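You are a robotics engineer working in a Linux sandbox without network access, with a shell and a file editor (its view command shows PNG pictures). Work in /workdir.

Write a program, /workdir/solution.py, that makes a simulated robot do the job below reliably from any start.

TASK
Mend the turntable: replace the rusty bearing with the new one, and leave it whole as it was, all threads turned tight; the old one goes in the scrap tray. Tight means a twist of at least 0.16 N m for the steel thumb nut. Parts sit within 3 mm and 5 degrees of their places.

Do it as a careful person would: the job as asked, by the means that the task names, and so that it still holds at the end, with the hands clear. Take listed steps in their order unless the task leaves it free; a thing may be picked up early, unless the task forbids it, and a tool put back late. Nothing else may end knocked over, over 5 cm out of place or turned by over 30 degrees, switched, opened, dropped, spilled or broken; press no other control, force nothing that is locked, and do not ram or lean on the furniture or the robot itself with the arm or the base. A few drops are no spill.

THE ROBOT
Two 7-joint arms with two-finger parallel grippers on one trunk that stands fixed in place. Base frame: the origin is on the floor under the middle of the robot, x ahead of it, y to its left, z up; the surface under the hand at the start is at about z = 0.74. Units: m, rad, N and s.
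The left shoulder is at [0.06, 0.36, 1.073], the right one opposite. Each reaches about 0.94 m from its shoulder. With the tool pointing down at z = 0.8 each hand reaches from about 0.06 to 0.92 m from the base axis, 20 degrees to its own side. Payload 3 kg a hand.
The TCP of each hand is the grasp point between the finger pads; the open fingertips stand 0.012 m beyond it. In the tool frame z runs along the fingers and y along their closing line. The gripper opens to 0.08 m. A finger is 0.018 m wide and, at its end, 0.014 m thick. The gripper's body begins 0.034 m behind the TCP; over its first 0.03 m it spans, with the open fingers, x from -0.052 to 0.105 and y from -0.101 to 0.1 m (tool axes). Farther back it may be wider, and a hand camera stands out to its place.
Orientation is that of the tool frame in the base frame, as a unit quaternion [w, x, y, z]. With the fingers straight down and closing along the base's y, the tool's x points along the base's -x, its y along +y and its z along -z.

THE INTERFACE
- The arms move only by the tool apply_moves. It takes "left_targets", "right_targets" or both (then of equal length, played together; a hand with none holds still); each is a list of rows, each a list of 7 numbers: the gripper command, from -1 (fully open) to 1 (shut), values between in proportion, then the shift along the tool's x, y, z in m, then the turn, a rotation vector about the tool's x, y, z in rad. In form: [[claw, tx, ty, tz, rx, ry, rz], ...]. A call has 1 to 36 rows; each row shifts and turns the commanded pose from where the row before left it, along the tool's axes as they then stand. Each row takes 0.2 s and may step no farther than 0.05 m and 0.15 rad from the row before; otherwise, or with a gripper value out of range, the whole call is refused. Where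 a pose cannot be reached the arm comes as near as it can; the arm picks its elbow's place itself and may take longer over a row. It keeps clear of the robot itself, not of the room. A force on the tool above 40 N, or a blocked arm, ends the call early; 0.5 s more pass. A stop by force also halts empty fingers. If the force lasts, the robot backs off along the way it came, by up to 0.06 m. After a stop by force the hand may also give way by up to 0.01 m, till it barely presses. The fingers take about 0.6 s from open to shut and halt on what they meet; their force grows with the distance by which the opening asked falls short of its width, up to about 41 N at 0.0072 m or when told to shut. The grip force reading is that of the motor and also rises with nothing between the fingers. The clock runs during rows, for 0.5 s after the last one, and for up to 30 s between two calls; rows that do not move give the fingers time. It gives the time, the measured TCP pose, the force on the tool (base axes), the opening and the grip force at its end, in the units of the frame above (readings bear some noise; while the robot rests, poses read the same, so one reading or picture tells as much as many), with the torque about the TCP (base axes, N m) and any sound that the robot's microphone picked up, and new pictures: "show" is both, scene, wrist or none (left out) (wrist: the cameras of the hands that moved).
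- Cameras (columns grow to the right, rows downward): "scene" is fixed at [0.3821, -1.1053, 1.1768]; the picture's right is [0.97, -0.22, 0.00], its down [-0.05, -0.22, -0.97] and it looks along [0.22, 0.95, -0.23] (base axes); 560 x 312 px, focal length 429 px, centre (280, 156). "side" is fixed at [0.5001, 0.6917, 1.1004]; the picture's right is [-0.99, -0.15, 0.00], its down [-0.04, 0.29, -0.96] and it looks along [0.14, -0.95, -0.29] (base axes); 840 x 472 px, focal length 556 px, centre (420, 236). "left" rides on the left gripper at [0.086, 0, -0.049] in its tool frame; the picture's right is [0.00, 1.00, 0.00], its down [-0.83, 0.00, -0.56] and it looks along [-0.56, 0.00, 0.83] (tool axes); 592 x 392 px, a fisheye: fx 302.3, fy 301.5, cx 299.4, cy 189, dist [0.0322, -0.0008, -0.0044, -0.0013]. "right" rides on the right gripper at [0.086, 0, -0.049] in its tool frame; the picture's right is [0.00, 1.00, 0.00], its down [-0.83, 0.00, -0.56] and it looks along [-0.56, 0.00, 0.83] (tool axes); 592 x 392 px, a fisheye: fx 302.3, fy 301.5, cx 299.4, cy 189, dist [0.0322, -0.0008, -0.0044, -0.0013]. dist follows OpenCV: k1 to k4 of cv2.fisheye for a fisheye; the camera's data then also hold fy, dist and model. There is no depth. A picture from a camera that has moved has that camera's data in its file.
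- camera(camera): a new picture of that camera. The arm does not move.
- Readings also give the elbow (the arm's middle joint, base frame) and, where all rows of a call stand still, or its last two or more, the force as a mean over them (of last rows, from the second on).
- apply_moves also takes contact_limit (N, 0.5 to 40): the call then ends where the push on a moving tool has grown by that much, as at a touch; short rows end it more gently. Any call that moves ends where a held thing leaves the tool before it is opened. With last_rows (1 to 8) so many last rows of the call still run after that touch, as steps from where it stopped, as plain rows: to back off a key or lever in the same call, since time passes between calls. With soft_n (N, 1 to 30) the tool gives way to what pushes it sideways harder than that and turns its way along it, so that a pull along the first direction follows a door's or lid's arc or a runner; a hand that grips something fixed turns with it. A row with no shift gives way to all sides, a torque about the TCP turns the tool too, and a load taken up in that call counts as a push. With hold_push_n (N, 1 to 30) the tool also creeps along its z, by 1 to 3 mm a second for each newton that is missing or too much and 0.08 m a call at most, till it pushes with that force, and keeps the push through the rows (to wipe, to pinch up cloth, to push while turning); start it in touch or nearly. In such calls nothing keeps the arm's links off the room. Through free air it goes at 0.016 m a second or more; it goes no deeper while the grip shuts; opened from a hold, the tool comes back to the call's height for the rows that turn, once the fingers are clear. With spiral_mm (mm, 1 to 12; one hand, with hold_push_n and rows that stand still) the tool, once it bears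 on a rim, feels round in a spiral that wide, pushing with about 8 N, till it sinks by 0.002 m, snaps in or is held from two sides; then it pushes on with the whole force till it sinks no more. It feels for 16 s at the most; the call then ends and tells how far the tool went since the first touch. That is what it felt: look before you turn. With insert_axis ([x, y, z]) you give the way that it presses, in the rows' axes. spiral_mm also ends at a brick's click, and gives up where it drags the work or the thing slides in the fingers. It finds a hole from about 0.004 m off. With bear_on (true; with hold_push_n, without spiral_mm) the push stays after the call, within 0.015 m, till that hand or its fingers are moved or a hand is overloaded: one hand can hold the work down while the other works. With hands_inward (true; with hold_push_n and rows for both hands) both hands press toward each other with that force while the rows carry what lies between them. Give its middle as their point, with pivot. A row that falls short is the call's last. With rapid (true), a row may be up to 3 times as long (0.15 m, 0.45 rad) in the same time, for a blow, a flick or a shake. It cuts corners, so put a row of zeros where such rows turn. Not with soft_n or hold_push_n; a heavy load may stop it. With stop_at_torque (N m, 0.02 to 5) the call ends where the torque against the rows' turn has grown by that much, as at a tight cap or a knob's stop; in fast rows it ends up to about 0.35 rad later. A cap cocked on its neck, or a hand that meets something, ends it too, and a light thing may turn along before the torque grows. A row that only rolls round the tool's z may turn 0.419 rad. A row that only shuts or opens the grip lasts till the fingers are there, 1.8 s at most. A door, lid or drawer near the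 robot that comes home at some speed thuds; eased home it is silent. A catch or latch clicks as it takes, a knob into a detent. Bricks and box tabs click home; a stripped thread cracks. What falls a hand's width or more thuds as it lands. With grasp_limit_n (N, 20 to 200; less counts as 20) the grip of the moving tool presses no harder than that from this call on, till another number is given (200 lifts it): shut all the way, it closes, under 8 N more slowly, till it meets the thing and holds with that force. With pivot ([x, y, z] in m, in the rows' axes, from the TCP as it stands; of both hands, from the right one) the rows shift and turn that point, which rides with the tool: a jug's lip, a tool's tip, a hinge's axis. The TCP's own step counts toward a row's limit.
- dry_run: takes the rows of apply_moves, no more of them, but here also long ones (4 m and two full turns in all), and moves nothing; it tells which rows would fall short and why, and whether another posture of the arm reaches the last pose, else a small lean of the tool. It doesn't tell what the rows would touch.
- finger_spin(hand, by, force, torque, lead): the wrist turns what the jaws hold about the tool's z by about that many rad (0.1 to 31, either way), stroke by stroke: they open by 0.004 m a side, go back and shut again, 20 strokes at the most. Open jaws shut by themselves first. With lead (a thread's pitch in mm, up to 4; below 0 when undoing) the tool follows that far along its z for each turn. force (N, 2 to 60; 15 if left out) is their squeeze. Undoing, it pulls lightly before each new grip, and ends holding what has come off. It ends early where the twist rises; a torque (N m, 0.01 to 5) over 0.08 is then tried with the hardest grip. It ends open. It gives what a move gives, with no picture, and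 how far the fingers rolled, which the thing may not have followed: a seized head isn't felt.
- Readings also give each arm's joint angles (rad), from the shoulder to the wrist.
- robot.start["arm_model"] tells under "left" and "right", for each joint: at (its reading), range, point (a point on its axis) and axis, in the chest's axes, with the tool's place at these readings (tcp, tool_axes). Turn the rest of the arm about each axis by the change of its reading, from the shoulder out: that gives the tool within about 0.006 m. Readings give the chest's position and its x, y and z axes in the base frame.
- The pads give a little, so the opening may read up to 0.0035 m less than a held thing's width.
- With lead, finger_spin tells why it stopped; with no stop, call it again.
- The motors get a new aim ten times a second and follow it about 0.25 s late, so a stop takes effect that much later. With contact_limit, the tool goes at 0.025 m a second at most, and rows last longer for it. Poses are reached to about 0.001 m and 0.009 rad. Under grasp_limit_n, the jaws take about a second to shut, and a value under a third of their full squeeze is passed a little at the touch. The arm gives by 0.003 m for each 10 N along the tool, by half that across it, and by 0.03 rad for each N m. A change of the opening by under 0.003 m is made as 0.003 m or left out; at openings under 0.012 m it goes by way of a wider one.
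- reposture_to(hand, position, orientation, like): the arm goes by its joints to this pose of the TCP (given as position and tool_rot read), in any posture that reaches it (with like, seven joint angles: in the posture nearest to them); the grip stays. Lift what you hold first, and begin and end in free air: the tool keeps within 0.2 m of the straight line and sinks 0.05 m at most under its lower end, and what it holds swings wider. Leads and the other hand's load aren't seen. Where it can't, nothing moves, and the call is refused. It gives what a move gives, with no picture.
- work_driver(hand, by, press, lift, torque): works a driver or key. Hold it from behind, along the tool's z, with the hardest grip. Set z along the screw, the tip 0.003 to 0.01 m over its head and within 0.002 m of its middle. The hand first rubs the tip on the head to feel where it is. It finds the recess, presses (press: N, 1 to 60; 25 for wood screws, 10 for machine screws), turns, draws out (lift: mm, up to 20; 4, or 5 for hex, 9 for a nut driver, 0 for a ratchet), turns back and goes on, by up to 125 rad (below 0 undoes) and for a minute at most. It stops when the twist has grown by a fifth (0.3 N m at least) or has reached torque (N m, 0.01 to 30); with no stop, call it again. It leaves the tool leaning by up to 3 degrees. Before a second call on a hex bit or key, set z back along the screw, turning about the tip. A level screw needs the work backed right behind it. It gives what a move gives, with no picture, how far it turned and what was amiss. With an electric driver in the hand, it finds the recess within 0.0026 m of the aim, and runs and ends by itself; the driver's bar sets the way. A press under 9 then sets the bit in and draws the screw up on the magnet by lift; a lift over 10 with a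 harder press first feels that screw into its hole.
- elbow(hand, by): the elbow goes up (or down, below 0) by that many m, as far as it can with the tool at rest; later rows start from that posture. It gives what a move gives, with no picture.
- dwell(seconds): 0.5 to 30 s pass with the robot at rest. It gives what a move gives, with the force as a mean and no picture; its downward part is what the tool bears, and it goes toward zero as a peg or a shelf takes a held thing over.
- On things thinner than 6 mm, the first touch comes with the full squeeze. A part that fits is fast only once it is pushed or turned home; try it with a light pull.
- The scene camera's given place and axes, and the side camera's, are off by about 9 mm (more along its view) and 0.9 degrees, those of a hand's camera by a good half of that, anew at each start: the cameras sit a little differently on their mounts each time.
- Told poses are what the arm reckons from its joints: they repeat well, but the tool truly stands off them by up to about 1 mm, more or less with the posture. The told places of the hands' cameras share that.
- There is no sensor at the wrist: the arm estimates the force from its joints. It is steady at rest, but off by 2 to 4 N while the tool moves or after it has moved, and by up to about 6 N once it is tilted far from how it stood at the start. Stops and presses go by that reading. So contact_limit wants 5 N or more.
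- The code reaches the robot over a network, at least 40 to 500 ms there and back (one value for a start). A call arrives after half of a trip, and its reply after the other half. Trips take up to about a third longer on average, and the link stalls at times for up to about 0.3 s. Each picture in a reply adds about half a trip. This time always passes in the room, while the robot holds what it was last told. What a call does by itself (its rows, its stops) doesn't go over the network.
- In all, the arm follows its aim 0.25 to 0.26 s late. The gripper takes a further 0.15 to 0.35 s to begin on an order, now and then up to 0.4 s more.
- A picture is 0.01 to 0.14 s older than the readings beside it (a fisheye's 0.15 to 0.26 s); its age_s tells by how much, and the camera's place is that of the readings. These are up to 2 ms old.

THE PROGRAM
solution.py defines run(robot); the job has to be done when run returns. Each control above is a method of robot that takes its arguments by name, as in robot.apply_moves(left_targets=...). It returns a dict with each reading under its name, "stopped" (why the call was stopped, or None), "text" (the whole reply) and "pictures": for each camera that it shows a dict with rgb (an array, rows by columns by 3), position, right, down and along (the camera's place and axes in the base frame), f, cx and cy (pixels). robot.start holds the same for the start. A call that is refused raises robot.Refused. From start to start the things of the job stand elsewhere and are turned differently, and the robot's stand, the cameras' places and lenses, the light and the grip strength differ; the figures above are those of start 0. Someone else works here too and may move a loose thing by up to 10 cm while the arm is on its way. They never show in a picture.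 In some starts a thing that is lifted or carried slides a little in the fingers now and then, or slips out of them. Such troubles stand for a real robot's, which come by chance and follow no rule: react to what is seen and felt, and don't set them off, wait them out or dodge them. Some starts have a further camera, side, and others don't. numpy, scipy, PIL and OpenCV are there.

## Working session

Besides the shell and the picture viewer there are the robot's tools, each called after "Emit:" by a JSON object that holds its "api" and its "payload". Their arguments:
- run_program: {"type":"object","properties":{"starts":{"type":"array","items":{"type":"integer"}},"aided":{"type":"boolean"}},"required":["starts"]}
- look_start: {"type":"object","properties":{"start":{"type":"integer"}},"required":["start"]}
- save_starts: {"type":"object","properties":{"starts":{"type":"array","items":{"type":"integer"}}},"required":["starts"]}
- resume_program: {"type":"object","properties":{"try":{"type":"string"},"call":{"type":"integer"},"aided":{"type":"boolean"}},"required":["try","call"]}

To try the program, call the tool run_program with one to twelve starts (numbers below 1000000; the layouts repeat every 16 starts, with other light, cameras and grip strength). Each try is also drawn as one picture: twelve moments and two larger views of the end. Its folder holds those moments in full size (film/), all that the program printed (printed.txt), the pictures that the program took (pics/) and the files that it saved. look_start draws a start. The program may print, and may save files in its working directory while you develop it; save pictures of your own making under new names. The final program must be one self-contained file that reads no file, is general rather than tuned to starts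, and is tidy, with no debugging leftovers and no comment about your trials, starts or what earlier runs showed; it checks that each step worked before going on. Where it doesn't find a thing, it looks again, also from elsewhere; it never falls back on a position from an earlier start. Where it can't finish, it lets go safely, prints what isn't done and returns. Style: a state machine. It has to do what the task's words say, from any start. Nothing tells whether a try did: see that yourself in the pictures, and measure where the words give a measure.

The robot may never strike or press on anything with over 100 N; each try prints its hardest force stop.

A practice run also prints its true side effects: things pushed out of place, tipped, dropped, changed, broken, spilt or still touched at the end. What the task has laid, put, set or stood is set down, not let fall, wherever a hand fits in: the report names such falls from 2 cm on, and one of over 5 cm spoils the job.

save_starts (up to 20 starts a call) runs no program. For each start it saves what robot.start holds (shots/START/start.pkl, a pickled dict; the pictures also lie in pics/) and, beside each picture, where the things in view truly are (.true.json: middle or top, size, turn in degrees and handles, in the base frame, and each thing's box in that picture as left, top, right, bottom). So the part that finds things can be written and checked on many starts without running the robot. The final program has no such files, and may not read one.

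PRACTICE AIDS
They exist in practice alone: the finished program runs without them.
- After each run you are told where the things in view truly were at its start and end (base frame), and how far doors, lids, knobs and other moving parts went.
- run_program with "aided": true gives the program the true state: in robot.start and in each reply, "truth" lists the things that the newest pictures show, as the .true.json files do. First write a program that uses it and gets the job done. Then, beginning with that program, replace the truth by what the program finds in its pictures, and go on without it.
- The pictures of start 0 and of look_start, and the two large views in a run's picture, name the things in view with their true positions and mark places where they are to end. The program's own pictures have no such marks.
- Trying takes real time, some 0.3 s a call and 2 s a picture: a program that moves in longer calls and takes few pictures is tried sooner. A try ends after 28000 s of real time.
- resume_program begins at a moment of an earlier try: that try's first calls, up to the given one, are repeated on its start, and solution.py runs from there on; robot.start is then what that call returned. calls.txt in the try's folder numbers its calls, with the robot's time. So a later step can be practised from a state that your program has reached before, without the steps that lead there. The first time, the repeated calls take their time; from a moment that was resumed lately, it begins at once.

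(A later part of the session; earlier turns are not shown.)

```bash
cd /workdir && sed -n 1,340p src/p5_job.py
```

```text
# ---------------------------------------------------------------------------------------------- the job

WHOLE = [NEW] + UPPER_PARTS
NUT_FREE_RISE = THREAD_PITCH * THREAD_TURNS
# Strokes that turn the nut: the tool's lean, and its first and last heading. Leaning outward gives reach, but shorter strokes.
STROKES = ((0.0, -0.25, 5.0), (-0.2, 1.9, 4.4), (-0.45, 2.2, 4.1))
NUT_JAWS = NUT.diameter + 0.013
TIGHT = 0.16
ROOM = 0.012                        # clearance round the hand that is as good as any more
MOST_LEAN = 0.95                    # beyond this the gripper's body would meet the table
MOST_VISITS = 8                     # to any state while the stack stays the same
# Postures in which a fallen part can be taken: the tool's lean, and its first and last heading.
RESCUE_POSTURES = ((LEAN, 0.5, 1.85), (LEAN, 4.45, 5.75), (0.0, -0.2, 5.0), (-0.15, -0.2, 5.0), (-0.4, -0.2, 5.0))
RESCUE_PLAY = 0.012

# A way to take a fallen part. Set down with the tool at release_lean, it is left tilted by residue.
Grasp = namedtuple("Grasp", "hand point yaw lean width release_lean grip_height residue")


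def jaws_for(part):
    return min(0.08, part.diameter + 0.018)


def rest_height(part):
    """Height of a part's foot when it is merely slid on to the spindle."""
    return part.seat + (NUT_FREE_RISE if part is NUT else 0.0)


def fallen_grasps(hand, part, pose):
    """All ways in which a hand reaches a part, however it lies: across its diameter or, on its side, also by its ends."""
    centre, axis = pose
    along = hand.side * (np.arctan2(axis[1], axis[0]) - hand.yaw_at(centre, 0.0)) % np.pi
    ways = [(angle, part.diameter) for angle in (np.arange(0, 5.8, 0.25) if abs(axis[2]) > 0.98 else along + np.pi * np.arange(-1, 2))]
    ways += [(angle, part.height) for angle in along + np.pi * np.arange(-1.5, 2) if abs(axis[2]) < 0.2]
    for (angle, width), (lean, lowest, highest) in product(ways, RESCUE_POSTURES):
        for yaw in hand.work_yaws(centre, 0.012, [angle] if lowest <= angle <= highest else [], lean):
            tilt = np.arctan2(axis @ heading(yaw), axis[2]) if width == part.diameter else 0.0
            tilt += 2 * np.pi * (tilt < -2.9)
            release_lean = np.clip(lean + tilt * (abs(tilt) > 0.2), 0.0, MOST_LEAN)
            turn = Rotation.from_matrix(tool_axes(yaw, release_lean) @ tool_axes(yaw, lean).T)
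            for back, up in ((0.0, 0.0), (0.005, 0.0), (-0.005, 0.0), (0.0, 0.008)):
                offset = UP * max(up, GRIP_HEIGHT - stand(part, axis)) - back * heading(yaw)
                height = max(turn.apply(offset)[2] + stand(part, turn.apply(axis)), GRIP_HEIGHT - 0.003)
                yield Grasp(hand, centre + offset, yaw, lean, width, release_lean, height, np.arccos(np.clip(turn.apply(axis)[2], -1, 1)))


class Job:
    """The state machine. Each state is a method that returns the next one."""

    def __init__(self, robot):
        self.robot = robot
        self.troubles = (Setback, robot.Refused)
        self.hands = [Hand(robot, "left"), Hand(robot, "right")]
        self.hand = self.fitter = self.hands[0]     # the hand at work, and the one that works on the spindle
        self.base = self.floor = None
        self.overviews, self.trays, self.taken_spots = [], {}, []
        self.stack = [RUSTY] + UPPER_PARTS          # what is on the spindle, from the bottom up
        self.loose = {}                             # poses of the parts that lie about
        self.lost = {}                              # last known places of the parts that have to be looked for
        self.awkward = None                         # a loose part that can't be taken in the usual way
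        self.held, self.grip_height = None, GRIP_HEIGHT
        self.release_lean = None                    # set where the held part has to be put down and taken anew
        self.nut_engaged, self.nut_tight, self.cap_home = True, False, False

    def run(self):
        state, visits = self.survey, Counter()
        while state:
            step = (state.__name__, self.in_scrap(RUSTY), *self.stack)
            visits[step] += 1
            try:
                state = state() if visits[step] <= MOST_VISITS else self.give_up
            except self.troubles as trouble:
                print(f"Setback in '{state.__name__}': {trouble}")
                state = self.regroup

    def next_state(self):
        """Choose the next step from what is held, what is on the spindle and what lies about."""
        sound = self.stack == WHOLE[:len(self.stack)] and (self.cap_home or CAP not in self.stack)
        if self.held:
            if self.release_lean is not None:
                return self.park
            if self.held is RUSTY:
                return self.scrap if self.hand.work_yaws(at_height(self.trays["red"], TRAY_FLOOR + GRIP_HEIGHT)) else self.park
            return self.fit if sound and self.held is WHOLE[len(self.stack)] and self.hand is self.fitter else self.park
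        if self.awkward:
            return self.rescue
        if self.lost:
            return self.check_stack if gap(next(iter(self.lost.values())), self.base) < 0.05 else self.search
        if not sound:
            return self.unscrew if self.stack[-1] is NUT and self.nut_engaged else self.take_off
        if self.stack and self.stack[-1] is NUT and not self.nut_tight:
            return self.tighten
        return self.inspect if self.stack == WHOLE and self.in_scrap(RUSTY) else self.fetch

    # ---- what is known of the table

    def nearest(self, point):
        return min(self.hands, key=lambda hand: gap(hand.shoulder, point))

    def taker(self, part):
        """The hand that is to bring a part to its place."""
        return self.nearest(self.trays["red"]) if part is RUSTY else self.fitter

    def lose(self, part, point):
        self.loose.pop(part, None)
        self.lost[part] = point

    def blocks(self, without=None):
        """All known things as obstacles."""
        blocks = [Block(self.base, BASE_SIZE, 0, BASE_TOP + 0.002, False), Block(self.base, np.zeros(2), 0.009, SPINDLE_TOP + 0.008, False)]
        blocks += [Block(self.base, np.zeros(2), part.diameter / 2, part.seat + part.height, False) for part in self.stack]
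        blocks += [Block(tray, np.full(2, TRAY_WIDTH - 0.003), 0, TRAY_RIM, True) for tray in self.trays.values()]
        return blocks + [Block(pose.centre, np.zeros(2), part.diameter / 2, pose.centre[2] + part.height / 2, False)
                         for part, pose in self.loose.items() if part is not without]

    def room_at(self, hand, point, yaw, lean, opening, part):
        """The clearance round a hand in a pose, from all but this part."""
        return min(ROOM, self.floor.clearance(hand.body(point, tool_axes(yaw, lean), opening), self.blocks(part)))

    def approach(self, hand, point, opening, part, angles=ALL_ANGLES, lean=LEAN):
        """The heading with which a hand has room at a point, and how much; (None, -1) out of reach."""
        best = (None, -1)
        for yaw in hand.work_yaws(point, 0.015, angles, lean):
            room = self.room_at(hand, point, yaw, lean, opening, part)
            if room == ROOM:
                return yaw, room
            if room > best[1] + 0.0015:
                best = (yaw, room)
        return best

    def best_grasp(self, part, pose):
        """The way to take a fallen part that has room first of all, then rights it best and grips it nearest to its middle."""
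        rated = []
        for grasp in (grasp for hand in self.hands for grasp in fallen_grasps(hand, part, pose)):
            room = self.room_at(grasp.hand, grasp.point, grasp.yaw, grasp.lean, grasp.width + RESCUE_PLAY, part)
            cost = 0.003 * max(grasp.residue, 0.4) + 0.05 * (gap(grasp.point, pose.centre) + grasp.point[2]) + 0.0005 * (grasp.hand is not self.hand)
            if room > -0.004:
                rated.append((min(room, 0.002) + 0.1 * room - cost, grasp))
        if not rated:
            raise Setback(f"no hand can get at the {part.name}")
        grasp = max(rated, key=lambda pair: pair[0])[1]
        print("     grasp", grasp.hand.name, ((grasp.point - pose.centre) * 1e3).round(), np.round([grasp.hand.side * (grasp.yaw - grasp.hand.yaw_at(grasp.point, 0)), *grasp[3:]], 3), round(1e3 * self.room_at(grasp.hand, grasp.point, grasp.yaw, grasp.lean, grasp.width + RESCUE_PLAY, part), 1))
        return grasp

    def free_spot(self, part, lean):
        """The bare place on the mat, near the turntable, where this hand and the next have room for a part."""
        places = level_grid(self.base, 0.30, 0.01, TABLE + GRIP_HEIGHT).reshape(-1, 3)
        room = np.min([block_distance(block, places) for block in self.blocks()] + [self.floor.at(self.floor.on_mat, places)], axis=0)
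        places = [place for place in places[room > part.diameter / 2 + 0.028] if all(gap(place, spot) > 0.07 for spot in self.taken_spots)]
        for place in sorted(places, key=lambda place: gap(place, self.base) + 0.5 * abs(gap(place, self.hand.shoulder) - EASY_REACH)):
            if all(hand.work_yaws(place, 0.03) and self.approach(hand, place, jaws_for(part), part, WORK_ANGLES, each)[1] == ROOM
                   for hand, each in ((self.hand, lean), (self.taker(part), LEAN))):
                return place
        raise Setback(f"there is no room for the {part.name}")

    def within_tray(self, colour, point):
        """How far within a tray's rim a point lies."""
        return -block_distance(Block(self.trays[colour], np.full(2, TRAY_WIDTH), 0, TRAY_RIM, True), point)

    def in_scrap(self, part):
        return part in self.loose and self.within_tray("red", self.loose[part].centre) > part.diameter / 2 - 0.002

    def ground_at(self, point):
        return TRAY_FLOOR if any(self.within_tray(colour, point) > 0.005 for colour in self.trays) else TABLE

    # ---- looking

    def use(self, hand):
        """Put this hand to work, with the other one out of its way and its camera calibrated."""
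        for other in self.hands:
            if other is not hand:
                other.withdraw()
        self.hand = hand
        if self.base is not None and not hand.calibrated:
            self.calibrate()

    def sight_base(self, view, centre, half, least_support):
        """The base's pose in a view that shows it whole, or None."""
        pose, score = spot_base(view, centre, half)
        pose, support = fit_base(view, pose)
        if score < 0.9 or support < least_support:
            return None
        if self.base is not None:
            pose[2] = self.base[2] + (pose[2] - self.base[2] + np.pi / 2) % np.pi - np.pi / 2
        return pose

    def find_base(self):
        """Look for the turntable from high up, from one place after another; returns the view that shows it."""
        for place in ([] if self.base is None else [self.base]) + LOOKOUT_PLACES:
            view = self.hand.look_down_on(place, LOOKOUT, 0.2 if self.held else 0.035)
            pose = self.sight_base(view, place, 0.26, 2.5)
            if pose is not None:
                self.base = pose
                return view
        raise Setback("the turntable is not to be seen")

    def calibrate(self):
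        """Find how the camera truly sits on the hand, from views of the base in several postures."""
        hand = self.hand
        hand.set_opening(0.08)
        views = [self.find_base(), hand.look_down_on(self.base, HOVER + 0.04)]
        for angle, z in ((1.0, 0.06), (2.7, 0.10), (4.4, 0.06)):
            hand.travel(at_height(self.base, HOVER + z), hand.yaw_at(self.base, angle), 0.0, rest=2)
            views.append(hand.look())
        found = [(view, self.sight_base(view, self.base, 0.03, 0)) for view in views]
        found = [(view, pose) for view, pose in found if pose is not None]
        if len(found) < 4:
            raise Setback("the base is not clear in enough views")
        mount, base, support = fit_mount(*zip(*found))
        if support < 2.5:
            raise Setback("the views of the base disagree")
        hand.mount, hand.calibrated, self.base = mount, True, base
        self.overviews += [view for view, _ in found]
        hand.move(hand.point, hand.yaw_at(self.base, 1.05))

    def track_base(self, view, hiding=()):
        """Update the base's pose from a close view; returns whether it is still about where it was."""
        pose, support = fit_base(view, self.base, hiding)
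        if support >= 2:
            self.base = pose
        return support >= 2

    def hover(self, z=HOVER):
        """Bring the leaning tool over the spindle, wherever that now is; returns the view from there."""
        hand = self.hand
        for _ in range(4):
            aim = at_height(self.base, z)
            yaws = hand.work_yaws(at_height(self.base, RUSTY.seat + GRIP_HEIGHT))
            if not yaws:
                raise Setback("the turntable is out of reach")
            hand.travel(aim - heading(yaws[0]) * (0.06 if self.held in (DISC, PLATTER) else 0.0), yaws[0], rest=2)
            view = hand.look()
            hiding = [cylinder(hand.point - UP * 0.01, self.held.diameter + 0.004, 0.02)] if self.held else []
            if not self.track_base(view, hiding):
                self.find_base()
            elif gap(self.base, aim) < 0.003:
                return view
        raise Setback("the turntable does not stay in view")

    def tops_stack(self, part):
        """Look from above whether a part's face shows all round the spindle."""
        view, top = self.hover(HOVER + 0.004), rest_height(part) + part.height
        visible = view.visible.copy()
        if top < SPINDLE_TOP:
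            view.cover(visible, cylinder(at_height(self.base, (top + SPINDLE_TOP) / 2), 0.008, SPINDLE_TOP - top))
        share = face_colours(view, part, at_height(self.base, top), visible)
        print("     sits", part.name, round(share, 2)) if share < 0.95 else 0
        return share > 0.6

    def is_other(self, part, point):
        """Whether something else is known to be at a place."""
        return any(gap(point, place) < 0.012 for place in [self.base] + [pose.centre for other, pose in self.loose.items() if other is not part])

    def may_lie_at(self, part, point):
        return self.floor.at(self.floor.on_table, point) > 0.003 and not self.is_other(part, point)

    def sight_part(self, view, part, near, half):
        """Note where a part lies flat in a view; returns whether it is there."""
        for pose, score in find_part(view, part, near, half, self.ground_at(near)):
            print('     seen', part.name, round(score, 2)) if score < 0.7 and half < 0.02 else 0
            if score > 0.5 and not self.is_other(part, pose.centre):
                self.loose[part] = Pose(at_height(pose.centre, self.ground_at(pose.centre) + part.height / 2), UP)
                return True
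        return False

    def sight_fallen(self, part, point):
        """Look at a place from three sides, and note how the part lies there; returns whether it does."""
        views = [self.hand.look_down_on(point, HOVER, back, aside) for back, aside in ((0.11, 0.09), (0.11, -0.09), (0.0, 0.0))][::-1]
        by_spindle = self.stack and gap(point, self.base) < 0.06
        highest = self.stack[-1].seat + self.stack[-1].height if by_spindle else BASE_TOP
        places = [place for place in traces(views[0], part, point, 0.05) if self.may_lie_at(part, place)][:3] or [point]
        pose, score = max((find_fallen(views, part, place, highest) for place in places), key=lambda fit: fit[1])
        print("     fallen", part.name, pose.centre.round(3), round(np.degrees(np.arccos(pose.axis[2]))), round(score, 2))
        if score < 0.42 or not self.may_lie_at(part, pose.centre):
            return False
        foot = pose.centre[2] - stand(part, pose.axis)
        ground = min((self.ground_at(pose.centre), BASE_TOP + 0.001), key=lambda z: abs(z - foot))
        self.loose[part] = Pose(pose.centre + UP * (ground - foot if foot < ground + 0.005 and foot > ground - 0.005 else 0.0), pose.axis)
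        return True

    def sight_trays(self, view):
        """Note the trays that a view shows; returns their colours."""
        seen = {colour: find_tray(view, colour, self.trays.get(colour, self.base), 0.12 if colour in self.trays else 0.34) for colour in ("red", "green")}
        self.trays.update({colour: pose for colour, pose in seen.items() if pose is not None})
        return [colour for colour, pose in seen.items() if pose is not None]

    def sight_held(self, view):
        """Where the middle of the held part is."""
        part = self.held
        expected = self.hand.reading("position") + UP * (part.height / 2 - self.grip_height)
        places = [expected, *spot_part(view, part, expected, 0.008, expected[2] - part.height / 2)]
        fits = [fit_part([view], part, Pose(place, UP), 0.001) for place in places]
        pose, share = max(fits, key=lambda fit: fit[1] - 30 * abs(fit[0].centre[2] - expected[2]))
        print("     held", part.name, ((pose.centre - expected) @ tool_axes(self.hand.yaw, 0) * 1e3).round(1), round(share, 2))
        if share < 0.3:
            raise Setback(f"the {part.name} is not clear in the fingers")
        return pose.centre

    # ---- handling

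    def close_on(self, part, z, width):
        """Come down round a part and grip it; a little higher, where the fingers catch what it lies on."""
        hand = self.hand
        if not hand.ease_to(z) and hand.point[2] > z + 0.003:
            raise Setback(f"the fingers met something on the way down to the {part.name}")
        for _ in range(2):
            if hand.shut_on(width):
                self.held, self.release_lean = part, None
                self.grip_height = GRIP_HEIGHT + hand.reading("position")[2] - z
                self.loose.pop(part, None)
                return
            print("     missed", part.name, hand.reading("opening"))
            hand.grip(hand.open_width)
            hand.lift_to(hand.point[2] + 0.0015)
        raise Setback(f"the fingers did not close on the {part.name}")

    def check_hold(self):
        if not self.hand.holds():
            raise Setback(f"the {self.held.name} is no longer in the fingers")

    def let_go(self, opening):
        """Open the fingers; until the part has been seen again it counts as lost."""
        self.lose(self.held, self.hand.point)
        self.held = None
        self.hand.grip(opening)

    def set_down(self, spot, yaw, lean, opening):
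        """Carry the held part to a spot, lower it till it touches, let go, and see that it lies there."""
        hand, part = self.hand, self.held
        z = self.ground_at(spot) + self.grip_height
        hand.travel(at_height(spot, max(hand.point[2], HOVER)), yaw, lean, rest=0)
        hand.move(at_height(spot, z + 0.02))
        for _ in range(3):
            if hand.point[2] > z + 0.002:
                hand.lift_to(z - 0.004, step=0.003, contact_limit=6)
        print("     down", part.name, round((hand.point[2] - z) * 1e3, 1)) if abs(hand.point[2] - z) > 0.002 else 0
        if hand.point[2] > z + 0.015:
            self.taken_spots.append(spot)
```

```bash
cd /workdir && sed -n 341,670p src/p5_job.py
```

```text
            raise Setback(f"something lies where the {part.name} is to go")
        self.let_go(opening)
        hand.lift_to(z + 0.05, rest=2)
        if self.release_lean is None and self.sight_part(hand.look(), part, spot, 0.015):
            del self.lost[part]

    def back_off(self):
        """Open fingers that no longer hold their part, and rise gently."""
        hand = self.hand
        if self.held and not hand.holds():
            self.let_go(hand.open_width)
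        elif not self.held:
            hand.grip(hand.open_width)
        elif self.release_lean is None:
            self.release_lean = LEAN
        if hand.point[2] < HOVER - 0.001 and not hand.ease_to(HOVER, 15):
            raise Setback(f"the {hand.name} hand is caught on something")

    def stroke(self):
        """The lean, and the lowest and highest yaw, of the longest stroke that the arm can make round the spindle."""
        hand = self.hand
        for lean, *angles in STROKES:
            yaws = sorted(hand.yaw_at(self.base, angle) for angle in angles)
            if min(hand.slack(at_height(self.base, z), tool_axes(yaw, lean)) for yaw in yaws for z in (NUT.seat, HOVER)) > 0.006:
                return lean, *yaws
        raise Setback("the nut is out of reach")

    def come_round_nut(self, z):
        """Bring the fingers round the nut from above; two opposite views give the axis free of the camera's errors."""
        self.use(self.fitter)
        hand = self.hand
        self.hover(HOVER + 0.004)
        lean, low, high = self.stroke()
        hand.set_opening(NUT_JAWS)
        over = hand.drawn_in(at_height(self.base, hand.point[2]), tool_axes(0.0, 0.0), 0.008)
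        seen = []
        for angle in (1.05, 1.05 + np.pi):
            hand.move(over, hand.yaw_at(self.base, angle), 0.0, rest=2)
            if not self.track_base(hand.look()):
                raise Setback("the base is not where it was")
            seen.append(self.base)
        hand.move(over, hand.yaw_at(self.base, np.pi), lean)
        hand.move(at_height(np.mean(seen, axis=0), over[2]))
        if not hand.ease_to(z):
            raise Setback("the fingers met something on the way down to the nut")
        return low, high

    def grip_nut(self, yaw, force):
        """Turn the open fingers back to a yaw and take the nut anew."""
        self.hand.move(self.hand.point, yaw)
        if not self.hand.shut_on(NUT.diameter, force):
            raise Setback("the fingers did not close on the nut")

    def turn_nut(self, turns, z, start, end):
        """Turn the nut anticlockwise (clockwise below 0) in strokes between two yaws, following its thread from the height z."""
        hand = self.hand
        count = int(np.ceil(turns * 2 * np.pi / (end - start)))
        for stroke in range(count):
            self.grip_nut(start, FULL_GRIP if stroke == 0 and turns > 0 else 25)
            rise = min(THREAD_PITCH * turns * (stroke + 1) / count, NUT_FREE_RISE)
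            hand.move(at_height(hand.point, z + rise), start + 2 * np.pi * turns / count)
            hand.grip(NUT_JAWS)

    def twist_tight(self, start):
        """One slow clockwise stroke with the hardest grip; returns whether the nut has taken well over the twist that makes it tight."""
        hand = self.hand
        self.grip_nut(start, FULL_GRIP)
        zero, twists = max(hand.reading("ft_torque")[2], 0.0), []
        if hand.turn_to_stop(-1.1, 1.5 * TIGHT):
            while len(twists) < 12 and sum(twist > 1.9 * TIGHT for twist in twists[:-2]) < 2:
                hand.move(hand.point, hand.yaw - 0.06, rest=1)
                twists.append(hand.reading("ft_torque")[2] - zero)
        print("     twist", zero, np.round(twists, 2))
        hand.grip(NUT_JAWS)
        return sum(twist > 1.9 * TIGHT for twist in twists) >= 2

    def nut_is_down(self):
        """Whether the nearly shut fingers pass down along the spindle to just over where the nut's face should be."""
        hand = self.hand
        z = NUT.seat + NUT.height + 0.013 + 0.006 * abs(hand.lean)
        hand.lift_to(z + 0.01)
        hand.grip(0.018)
        return hand.ease_to(z)

    def leave_nut(self):
        hand = self.hand
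        hand.move(hand.point, hand.yaw_at(self.base, np.pi))
        hand.lift_to(HOVER + 0.004)
        hand.move(hand.drawn_in(hand.point, tool_axes(0.0, 0.0), 0.008), lean=0.0)
        hand.move(hand.point, hand.yaw_at(self.base, 1.05))

    def lower_to_seat(self):
        """Slide the held part down the spindle, feeling round for the bore where it stops short."""
        hand, part = self.hand, self.held
        home, wiggles = rest_height(part) + self.grip_height, 0
        while wiggles < 3:
            before = hand.reading("position")[2]
            hand.feel_to(home - 0.004, 7)
            print("     on", round((hand.reading("position")[2] - home) * 1e3, 1)) if hand.reading("position")[2] > home + 0.002 else 0
            if hand.reading("position")[2] > home + 0.002 and (part is CAP or hand.reading("position")[2] > before - 0.001):
                hand.push_down(15 if part is CAP else 8, spiral_mm=4)
                wiggles += 1
                print("     wiggled", round((hand.point[2] - home) * 1e3, 1))
            if part is NUT and hand.reading("position")[2] < home - 0.0025:
                raise Setback("the nut does not come to rest on its thread")
            if hand.reading("position")[2] < home + 0.002 or "snap" in hand.heard:
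                return
        raise Setback(f"the {part.name} does not go down to its seat")

    # ---- states

    def survey(self):
        """Find the turntable, the trays and the bare parts of the table."""
        self.use(self.hand)
        self.find_base()
        self.fitter = self.nearest(self.base)
        self.use(self.fitter)
        for looked, shift in enumerate(((-0.06, 0.13), (-0.06, -0.13), (0.08, 0.2), (0.08, -0.2), (-0.15, 0.0))):
            if looked < 2 or len(self.trays) < 2:
                self.overviews.append(self.hand.look_down_on(self.base[:2] + shift, LOOKOUT))
                self.sight_trays(self.overviews[-1])
        if len(self.trays) < 2:
            raise Setback("a tray is not to be seen")
        self.floor = Floor(self.overviews, self.base, self.blocks())
        self.loose[NEW] = Pose(at_height(self.trays["green"], TRAY_FLOOR + NEW.height / 2), UP)
        return self.next_state()

    def unscrew(self):
        """Run the nut up to the end of its thread, where it rests loose."""
        z = NUT.seat + NUT.height
        self.turn_nut(THREAD_TURNS + 0.7, z, *self.come_round_nut(z))
        self.nut_engaged = False
        self.leave_nut()
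        return self.next_state()

    def take_off(self):
        """Lift the top part off the spindle."""
        self.use(self.fitter)
        hand, part = self.hand, self.stack[-1]
        hand.set_opening(jaws_for(part))
        if not self.tops_stack(part):
            self.lose(self.stack.pop(), self.base)
            raise Setback(f"the {part.name} is not on top of the stack")
        hand.move(at_height(self.base, HOVER))
        self.close_on(part, rest_height(part) + GRIP_HEIGHT, part.diameter)
        self.stack.pop()
        self.cap_home = False
        if not hand.ease_to(HOVER, 15):
            self.let_go(jaws_for(part))
            self.nut_engaged |= part is NUT
            raise Setback(f"the {part.name} does not come off")
        self.check_hold()
        return self.next_state()

    def park(self):
        """Set the held part down on a bare place of the mat, within reach of the hand that takes it next."""
        part, lean = self.held, LEAN if self.release_lean is None else self.release_lean
        spot = self.free_spot(part, lean)
        self.set_down(spot, self.approach(self.hand, spot, jaws_for(part), part, WORK_ANGLES, lean)[0], lean, jaws_for(part))
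        return self.next_state()

    def scrap(self):
        """Set the rusty bearing down in the middle of the scrap tray."""
        hand, opening = self.hand, RUSTY.diameter + 0.008
        aim = at_height(self.trays["red"], TRAY_FLOOR + GRIP_HEIGHT)
        yaw, _ = self.approach(hand, aim, opening, RUSTY)
        hand.travel(at_height(aim, HOVER) - 0.05 * heading(yaw), yaw, rest=2)
        if "red" not in self.sight_trays(hand.look()) and "red" not in self.sight_trays(hand.look_down_on(aim, LOOKOUT, 0.1)):
            raise Setback("the scrap tray is not to be seen")
        if gap(self.trays["red"], aim) < 0.008:
            self.set_down(self.trays["red"], yaw, LEAN, opening)
        return self.next_state()

    def fetch(self):
        """Pick up the loose part that is due next, looking at it from high and from low on the way."""
        part = WHOLE[len(self.stack)] if self.in_scrap(RUSTY) else RUSTY
        point = self.loose[part].centre + UP * (GRIP_HEIGHT - part.height / 2)
        opening = jaws_for(part) if self.ground_at(point) == TABLE else part.diameter + 0.012
        ways = [(hand, *self.approach(hand, point, opening, part)) for hand in [self.taker(part)] + self.hands]
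        hand, yaw, room = max(ways, key=lambda way: min(way[2], 0.002))
        print("     room", part.name, hand.name, round(room * 1e3, 1)) if room < ROOM or hand is not self.taker(part) else 0
        if yaw is None:
            self.awkward = part
            return self.rescue
        self.use(hand)
        hand.set_opening(opening)
        hand.travel(at_height(point, HOVER), yaw, rest=2)
        view = hand.look()
        if part is NEW:
            self.sight_trays(view)
        if not self.sight_part(view, part, point, 0.015) and not self.sight_part(view, part, point, 0.13):
            self.lose(part, point)
        elif gap(self.loose[part].centre, point) < 0.005:
            if room < -0.002:
                self.awkward = part
                return self.rescue
            hand.move(at_height(self.loose[part].centre, point[2] + 0.035), rest=2)
            if self.sight_part(hand.look(), part, point, 0.008):
                hand.move(at_height(self.loose[part].centre, point[2] + 0.02))
                self.close_on(part, point[2], part.diameter)
                hand.lift_to(HOVER)
                self.check_hold()
        return self.next_state()

    def fit(self):
        """Thread the held part on to the spindle, down to its seat; press the cap on till it snaps."""
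        hand, part = self.hand, self.held
        view = self.hover()
        self.check_hold()
        hand.move(hand.point + at_height(self.base, 0) - at_height(self.sight_held(view), 0) - UP * 0.003)
        hand.heard = ""
        self.lower_to_seat()
        for force in (14, 20, 26):
            if part is CAP and "snap" not in hand.heard:
                hand.push_down(force)
        print("     cap", hand.heard) if part is CAP else 0
        self.cap_home = part is CAP
        self.let_go(jaws_for(part))
        return self.next_state()

    def tighten(self):
        """Run the nut down and tighten it; back it off again unless it ends both tight and down."""
        z = NUT.seat + NUT.height + (0.0 if self.nut_engaged else NUT_FREE_RISE)
        low, high = self.come_round_nut(z)
        if not self.nut_engaged:
            self.nut_engaged = True
            self.turn_nut(0.25 - THREAD_TURNS, z, high, low)
        self.nut_tight = any(self.twist_tight(high) for _ in range(14)) and self.nut_is_down()
        self.leave_nut()
        print("     nut not down tight") if not self.nut_tight else 0
        return self.next_state() if self.nut_tight else self.unscrew

    def check_stack(self):
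        """See whether the part that left the fingers over the turntable is on the spindle."""
        part = next(iter(self.lost))
        self.use(self.fitter)
        if not self.tops_stack(part):
            return self.search
        self.stack.append(part)
        del self.lost[part]
        return self.next_state()

    def search(self):
        """Find a part that has fallen or been moved: look from high up, then closely wherever a trace of it shows."""
        part, near = next(iter(self.lost.items()))
        print(f"Looking for the {part.name}.")
        self.hand.set_opening(0.08)
        checked = []
        lookouts = [(near, HOVER + 0.08, 0.2)] + [(self.base[:2] + 0.15 * heading(angle)[:2], LOOKOUT, 0.25) for angle in (2.4, 3.9, 5.5, 0.8)]
        for centre, z, half in lookouts + [(near, LOOKOUT, 0.3)]:
            view = self.hand.look_down_on(centre, z, 0.08)
            flat = [pose.centre for pose, score in find_part(view, part, centre, half, TABLE) if score > 0.4]
            for place in [place for place in [*flat, *traces(view, part, centre, half)] if self.may_lie_at(part, place)][:4]:
                able = [hand for hand in [self.hand] + self.hands if hand.work_yaws(place)]
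                if able and all(gap(place, old) > 0.02 for old in checked):
                    checked.append(place)
                    self.use(able[0])
                    if self.sight_fallen(part, place):
                        del self.lost[part]
                        centre, axis = self.loose[part]
                        if axis[2] < 0.97 or centre[2] > TRAY_FLOOR + part.height / 2 + 0.004:
                            self.awkward = part
                        return self.next_state()
        print(f"The {part.name} is nowhere to be seen.")
        return self.give_up

    def rescue(self):
        """Pick up a part that lies tilted, on top of something or hemmed in, so that it can be set down flat."""
        part, self.awkward = self.awkward, None
        pose = self.loose[part]
        self.lose(part, pose.centre)
        grasp = self.best_grasp(part, pose)
        self.use(grasp.hand)
        self.hand.set_opening(grasp.width + RESCUE_PLAY)
        self.hand.travel(at_height(grasp.point, HOVER + 0.02), grasp.yaw, grasp.lean)
        self.hand.move(at_height(grasp.point, HOVER))
        self.close_on(part, grasp.point[2], grasp.width)
        del self.lost[part]
        self.release_lean, self.grip_height = grasp.release_lean, grasp.grip_height
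        self.hand.lift_to(HOVER + 0.02, step=0.015)
        self.check_hold()
        return self.next_state()

    def inspect(self):
        """See that the rusty bearing lies in the scrap tray, and take the hands away."""
        view = self.hand.look_down_on(self.trays["red"], HOVER + 0.05)
        self.sight_trays(view)
        if not self.sight_part(view, RUSTY, self.trays["red"], 0.04) or not self.in_scrap(RUSTY):
            self.lose(RUSTY, self.trays["red"])
            raise Setback("the rusty bearing is not in the scrap tray")
        self.hand.withdraw()
        print("The turntable is mended.")

    def regroup(self):
        """After a setback: back off and take a fresh look."""
        self.back_off()
        if self.hand.strained:
            self.hand.untangle()
        if self.floor is None:
            return self.survey
        if not self.held and not self.lost:
            self.sight_trays(self.find_base())
            if not self.fitter.work_yaws(at_height(self.base, RUSTY.seat + GRIP_HEIGHT)):
                self.fitter = self.nearest(self.base)
        return self.next_state()

    def give_up(self):
        """Set down what is held, take the hand away and tell what is left to do."""
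        with suppress(*self.troubles):
            self.back_off()
            if self.held:
                self.park()
        with suppress(*self.troubles):
            if self.held:
                self.hand.ease_to(TABLE + self.grip_height)
                self.let_go(jaws_for(self.held))
            self.hand.withdraw()
        left = [f"fit the {part.name}" for part in WHOLE if part not in self.stack or RUSTY in self.stack]
        left += ["tighten the nut"] * (not self.nut_tight) + ["press the cap on"] * (not self.cap_home)
        left += ["put the rusty bearing in the scrap tray"] * (not self.in_scrap(RUSTY))
        print("Not done: " + (", ".join(left) or "the last check") + ".")


def run(robot):
    Job(robot).run()
```

```bash
cd /workdir && for s in 1 7 11; do echo "=== $s"; cut -c1-190 runs/024_start$s/notes.txt; done
```

```text
=== 1
       #29 t=56 take_off/ease_to/feel_to/lift_to/move/play/play ['heard: pop']
#94 t=178 Setback in 'park': induced drop of steel thumb nut at [ 0.566 -0.055  0.892]
#95 t=180 Looking for the steel thumb nut.
     fallen steel thumb nut [ 0.529 -0.096  0.75 ] 178 0.67
        truly [0.53, -0.097, 0.747] 180
     grasp right [ 0.  0. 11.] [ 2.    -0.4    0.029  0.95   0.018  1.767] 12.0
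#113 t=220 Looking for the steel thumb nut.
     fallen steel thumb nut [ 0.61 -0.    0.82] 114 0.38
        truly [0.535, -0.09, 0.755] 90
     fallen steel thumb nut [ 0.643 -0.071  0.766] 69 0.31
        truly [0.535, -0.09, 0.755] 90
     fallen steel thumb nut [0.675 0.029 0.757] 93 0.36
        truly [0.535, -0.09, 0.755] 90
     fallen steel thumb nut [0.602 0.046 0.757] 109 0.34
        truly [0.535, -0.09, 0.755] 90
     fallen steel thumb nut [0.677 0.024 0.766] 115 0.31
        truly [0.535, -0.09, 0.755] 90
     fallen steel thumb nut [0.595 0.043 0.752] 88 0.35
        truly [0.535, -0.09, 0.755] 90
     fallen steel thumb nut [0.675 0.028 0.753] 94 0.31
        truly [0.535, -0.09, 0.755] 90
     fallen steel thumb nut [ 0.523 -0.089  0.758] 80 0.35
        truly [0.535, -0.09, 0.755] 90
     fallen steel thumb nut [0.577 0.005 0.769] 93 0.34
        truly [0.535, -0.09, 0.755] 90
     fallen steel thumb nut [ 0.606 -0.008  0.82 ] 64 0.39
        truly [0.535, -0.09, 0.755] 90
     fallen steel thumb nut [ 0.533 -0.088  0.748] 169 0.35
        truly [0.535, -0.09, 0.755] 90
     fallen steel thumb nut [0.834 0.173 0.753] 85 0.34
        truly [0.535, -0.09, 0.755] 90
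#210 t=441 The steel thumb nut is nowhere to be seen.
#212 t=451 Not done: fit the new bearing, fit the black index disc, fit the brass sleeve, fit the white platter, fit the blue collar, fit the steel thumb nut, fit the red dust cap, tighten t
=== 7
       #25 t=46 take_off/close_on/shut_on/grip/play/play ['heard: pop']
#91 t=174 Setback in 'park': induced drop of steel thumb nut at [0.519 0.174 0.892]
#92 t=176 Looking for the steel thumb nut.
     fallen steel thumb nut [0.65  0.158 0.761] 85 0.35
        truly [0.441, 0.154, 0.755] 90
     fallen steel thumb nut [0.617 0.119 0.819] 118 0.35
        truly [0.441, 0.154, 0.755] 90
     fallen steel thumb nut [0.441 0.154 0.755] 127 0.4
        truly [0.441, 0.154, 0.755] 90
     fallen steel thumb nut [ 0.618 -0.03   0.751] 88 0.42
        truly [0.441, 0.154, 0.755] 90
     grasp left [0. 0. 4.] [ 3.406 -0.4    0.029  0.95   0.016  0.178] 1.5
#125 t=242 Setback in 'rescue': the fingers met something on the way down to the steel thumb nut
#127 t=249 Looking for the steel thumb nut.
     fallen steel thumb nut [0.44  0.155 0.749] 156 0.39
        truly [0.441, 0.154, 0.755] 90
     fallen steel thumb nut [0.654 0.158 0.757] 91 0.31
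        truly [0.441, 0.154, 0.755] 90
     fallen steel thumb nut [0.596 0.142 0.82 ] 111 0.35
        truly [0.441, 0.154, 0.755] 90
     fallen steel thumb nut [0.441 0.154 0.745] 154 0.38
        truly [0.441, 0.154, 0.755] 90
     fallen steel thumb nut [0.608 0.105 0.82 ] 62 0.38
        truly [0.441, 0.154, 0.755] 90
     fallen steel thumb nut [0.644 0.16  0.766] 159 0.33
        truly [0.441, 0.154, 0.755] 90
     fallen steel thumb nut [0.645 0.16  0.765] 161 0.29
        truly [0.441, 0.154, 0.755] 90
     fallen steel thumb nut [0.582 0.188 0.757] 90 0.34
        truly [0.441, 0.154, 0.755] 90
     fallen steel thumb nut [0.627 0.066 0.758] 92 0.32
        truly [0.441, 0.154, 0.755] 90
     fallen steel thumb nut [0.585 0.109 0.818] 65 0.38
        truly [0.441, 0.154, 0.755] 90
     fallen steel thumb nut [0.546 0.134 0.759] 78 0.37
        truly [0.441, 0.154, 0.755] 90
     fallen steel thumb nut [ 0.708 -0.191  0.765] 95 0.27
        truly [0.441, 0.154, 0.755] 90
#214 t=442 The steel thumb nut is nowhere to be seen.
#216 t=458 Not done: fit the new bearing, fit the black index disc, fit the brass sleeve, fit the white platter, fit the blue collar, fit the steel thumb nut, fit the red dust cap, tighten t
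=== 11
       #26 t=48 take_off/ease_to/feel_to/lift_to/move/play/play ['heard: pop']
       #89 t=172 park/set_down/travel/move/play/play ['heard: thud']
#91 t=174 Setback in 'park': induced drop of steel thumb nut at [0.638 0.122 0.891]
#92 t=176 Looking for the steel thumb nut.
     fallen steel thumb nut [0.625 0.077 0.749] 176 0.68
        truly [0.626, 0.077, 0.747] 180
     grasp left [ 0.  0. 11.] [ 3.    -0.4    0.029  0.95   0.018  1.862] 12.0
#110 t=217 Looking for the steel thumb nut.
     fallen steel thumb nut [0.816 0.339 0.758] 87 0.32
        truly [0.647, 0.142, 0.755] 90
     fallen steel thumb nut [0.739 0.197 0.752] 103 0.32
        truly [0.647, 0.142, 0.755] 90
     fallen steel thumb nut [0.646 0.145 0.754] 144 0.37
        truly [0.647, 0.142, 0.755] 90
     fallen steel thumb nut [0.743 0.02  0.754] 78 0.3
        truly [0.647, 0.142, 0.755] 90
     fallen steel thumb nut [0.813 0.048 0.757] 93 0.31
        truly [0.647, 0.142, 0.755] 90
     fallen steel thumb nut [0.492 0.369 0.758] 83 0.41
        truly [0.647, 0.142, 0.755] 90
     fallen steel thumb nut [0.808 0.051 0.754] 94 0.28
        truly [0.647, 0.142, 0.755] 90
     fallen steel thumb nut [ 0.862 -0.236  0.762] 93 0.35
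        truly [0.647, 0.142, 0.755] 90
     fallen steel thumb nut [ 0.742 -0.235  0.754] 86 0.3
        truly [0.647, 0.142, 0.755] 90
     fallen steel thumb nut [0.743 0.1   0.818] 68 0.4
        truly [0.647, 0.142, 0.755] 90
     fallen steel thumb nut [0.72  0.06  0.748] 94 0.33
        truly [0.647, 0.142, 0.755] 90
     fallen steel thumb nut [0.773 0.147 0.749] 86 0.35
        truly [0.647, 0.142, 0.755] 90
     fallen steel thumb nut [0.742 0.07  0.819] 64 0.44
        truly [0.647, 0.142, 0.755] 90
     grasp left [-4. -3.  3.] [1.09  0.    0.029 0.95  0.016 0.175] -2.6
#219 t=467 Setback in 'rescue': the fingers met something on the way down to the steel thumb nut
     sits steel thumb nut 0.11
#223 t=473 Looking for the steel thumb nut.
     fallen steel thumb nut [0.758 0.102 0.821] 121 0.38
        truly [0.647, 0.142, 0.755] 90
     fallen steel thumb nut [0.811 0.06  0.765] 165 0.3
        truly [0.647, 0.142, 0.755] 90
     fallen steel thumb nut [0.92  0.284 0.754] 105 0.41
        truly [0.647, 0.142, 0.755] 90
     fallen steel thumb nut [0.647 0.141 0.747] 175 0.38
        truly [0.647, 0.142, 0.755] 90
     fallen steel thumb nut [0.814 0.048 0.755] 96 0.33
        truly [0.647, 0.142, 0.755] 90
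     fallen steel thumb nut [0.816 0.34  0.758] 86 0.32
        truly [0.647, 0.142, 0.755] 90
     fallen steel thumb nut [0.647 0.142 0.756] 133 0.37
        truly [0.647, 0.142, 0.755] 90
     fallen steel thumb nut [ 0.861 -0.235  0.772] 94 0.34
        truly [0.647, 0.142, 0.755] 90
     fallen steel thumb nut [0.742 0.097 0.817] 65 0.4
        truly [0.647, 0.142, 0.755] 90
     fallen steel thumb nut [0.762 0.102 0.816] 126 0.36
        truly [0.647, 0.142, 0.755] 90
     fallen steel thumb nut [0.742 0.07  0.819] 66 0.44
        truly [0.647, 0.142, 0.755] 90
     grasp left [-4. -3.  3.] [1.063 0.    0.029 0.95  0.016 0.2  ] -2.8
#307 t=668 Setback in 'rescue': the fingers met something on the way down to the steel thumb nut
     sits steel thumb nut 0.1
#311 t=674 Looking for the steel thumb nut.
     fallen steel thumb nut [0.766 0.101 0.82 ] 124 0.36
        truly [0.647, 0.142, 0.755] 90
     fallen steel thumb nut [0.779 0.09  0.821] 90 0.31
        truly [0.647, 0.142, 0.755] 90
     fallen steel thumb nut [0.921 0.285 0.749] 104 0.42
        truly [0.647, 0.142, 0.755] 90
#331 t=716 Setback in 'rescue': no hand can get at the steel thumb nut
#332 t=723 Looking for the steel thumb nut.
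     fallen steel thumb nut [0.77  0.145 0.755] 85 0.32
        truly [0.647, 0.142, 0.755] 90
     fallen steel thumb nut [0.921 0.284 0.748] 104 0.42
        truly [0.647, 0.142, 0.755] 90
#346 t=743 Setback in 'rescue': no hand can get at the steel thumb nut
#347 t=749 Looking for the steel thumb nut.
     fallen steel thumb nut [0.771 0.144 0.757] 87 0.32
        truly [0.647, 0.142, 0.755] 90
     fallen steel thumb nut [0.922 0.285 0.746] 103 0.44
        truly [0.647, 0.142, 0.755] 90
#361 t=770 Setback in 'rescue': no hand can get at the steel thumb nut
#362 t=776 Looking for the steel thumb nut.
     fallen steel thumb nut [0.771 0.146 0.753] 84 0.32
        truly [0.647, 0.142, 0.755] 90
     fallen steel thumb nut [0.935 0.238 0.76 ] 97 0.44
        truly [0.647, 0.142, 0.755] 90
#376 t=798 Setback in 'rescue': no hand can get at the steel thumb nut
#377 t=804 Looking for the steel thumb nut.
     fallen steel thumb nut [0.771 0.145 0.755] 85 0.31
        truly [0.647, 0.142, 0.755] 90
     fallen steel thumb nut [0.81  0.053 0.77 ] 70 0.32
        truly [0.647, 0.142, 0.755] 90
     fallen steel thumb nut [0.935 0.258 0.759] 95 0.44
        truly [0.647, 0.142, 0.755] 90
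#397 t=837 Setback in 'rescue': no hand can get at the steel thumb nut
#400 t=849 Not done: fit the new bearing, fit the black index disc, fit the brass sleeve, fit the white platter, fit the blue collar, fit the steel thumb nut, fit the red dust cap, tighten t
```

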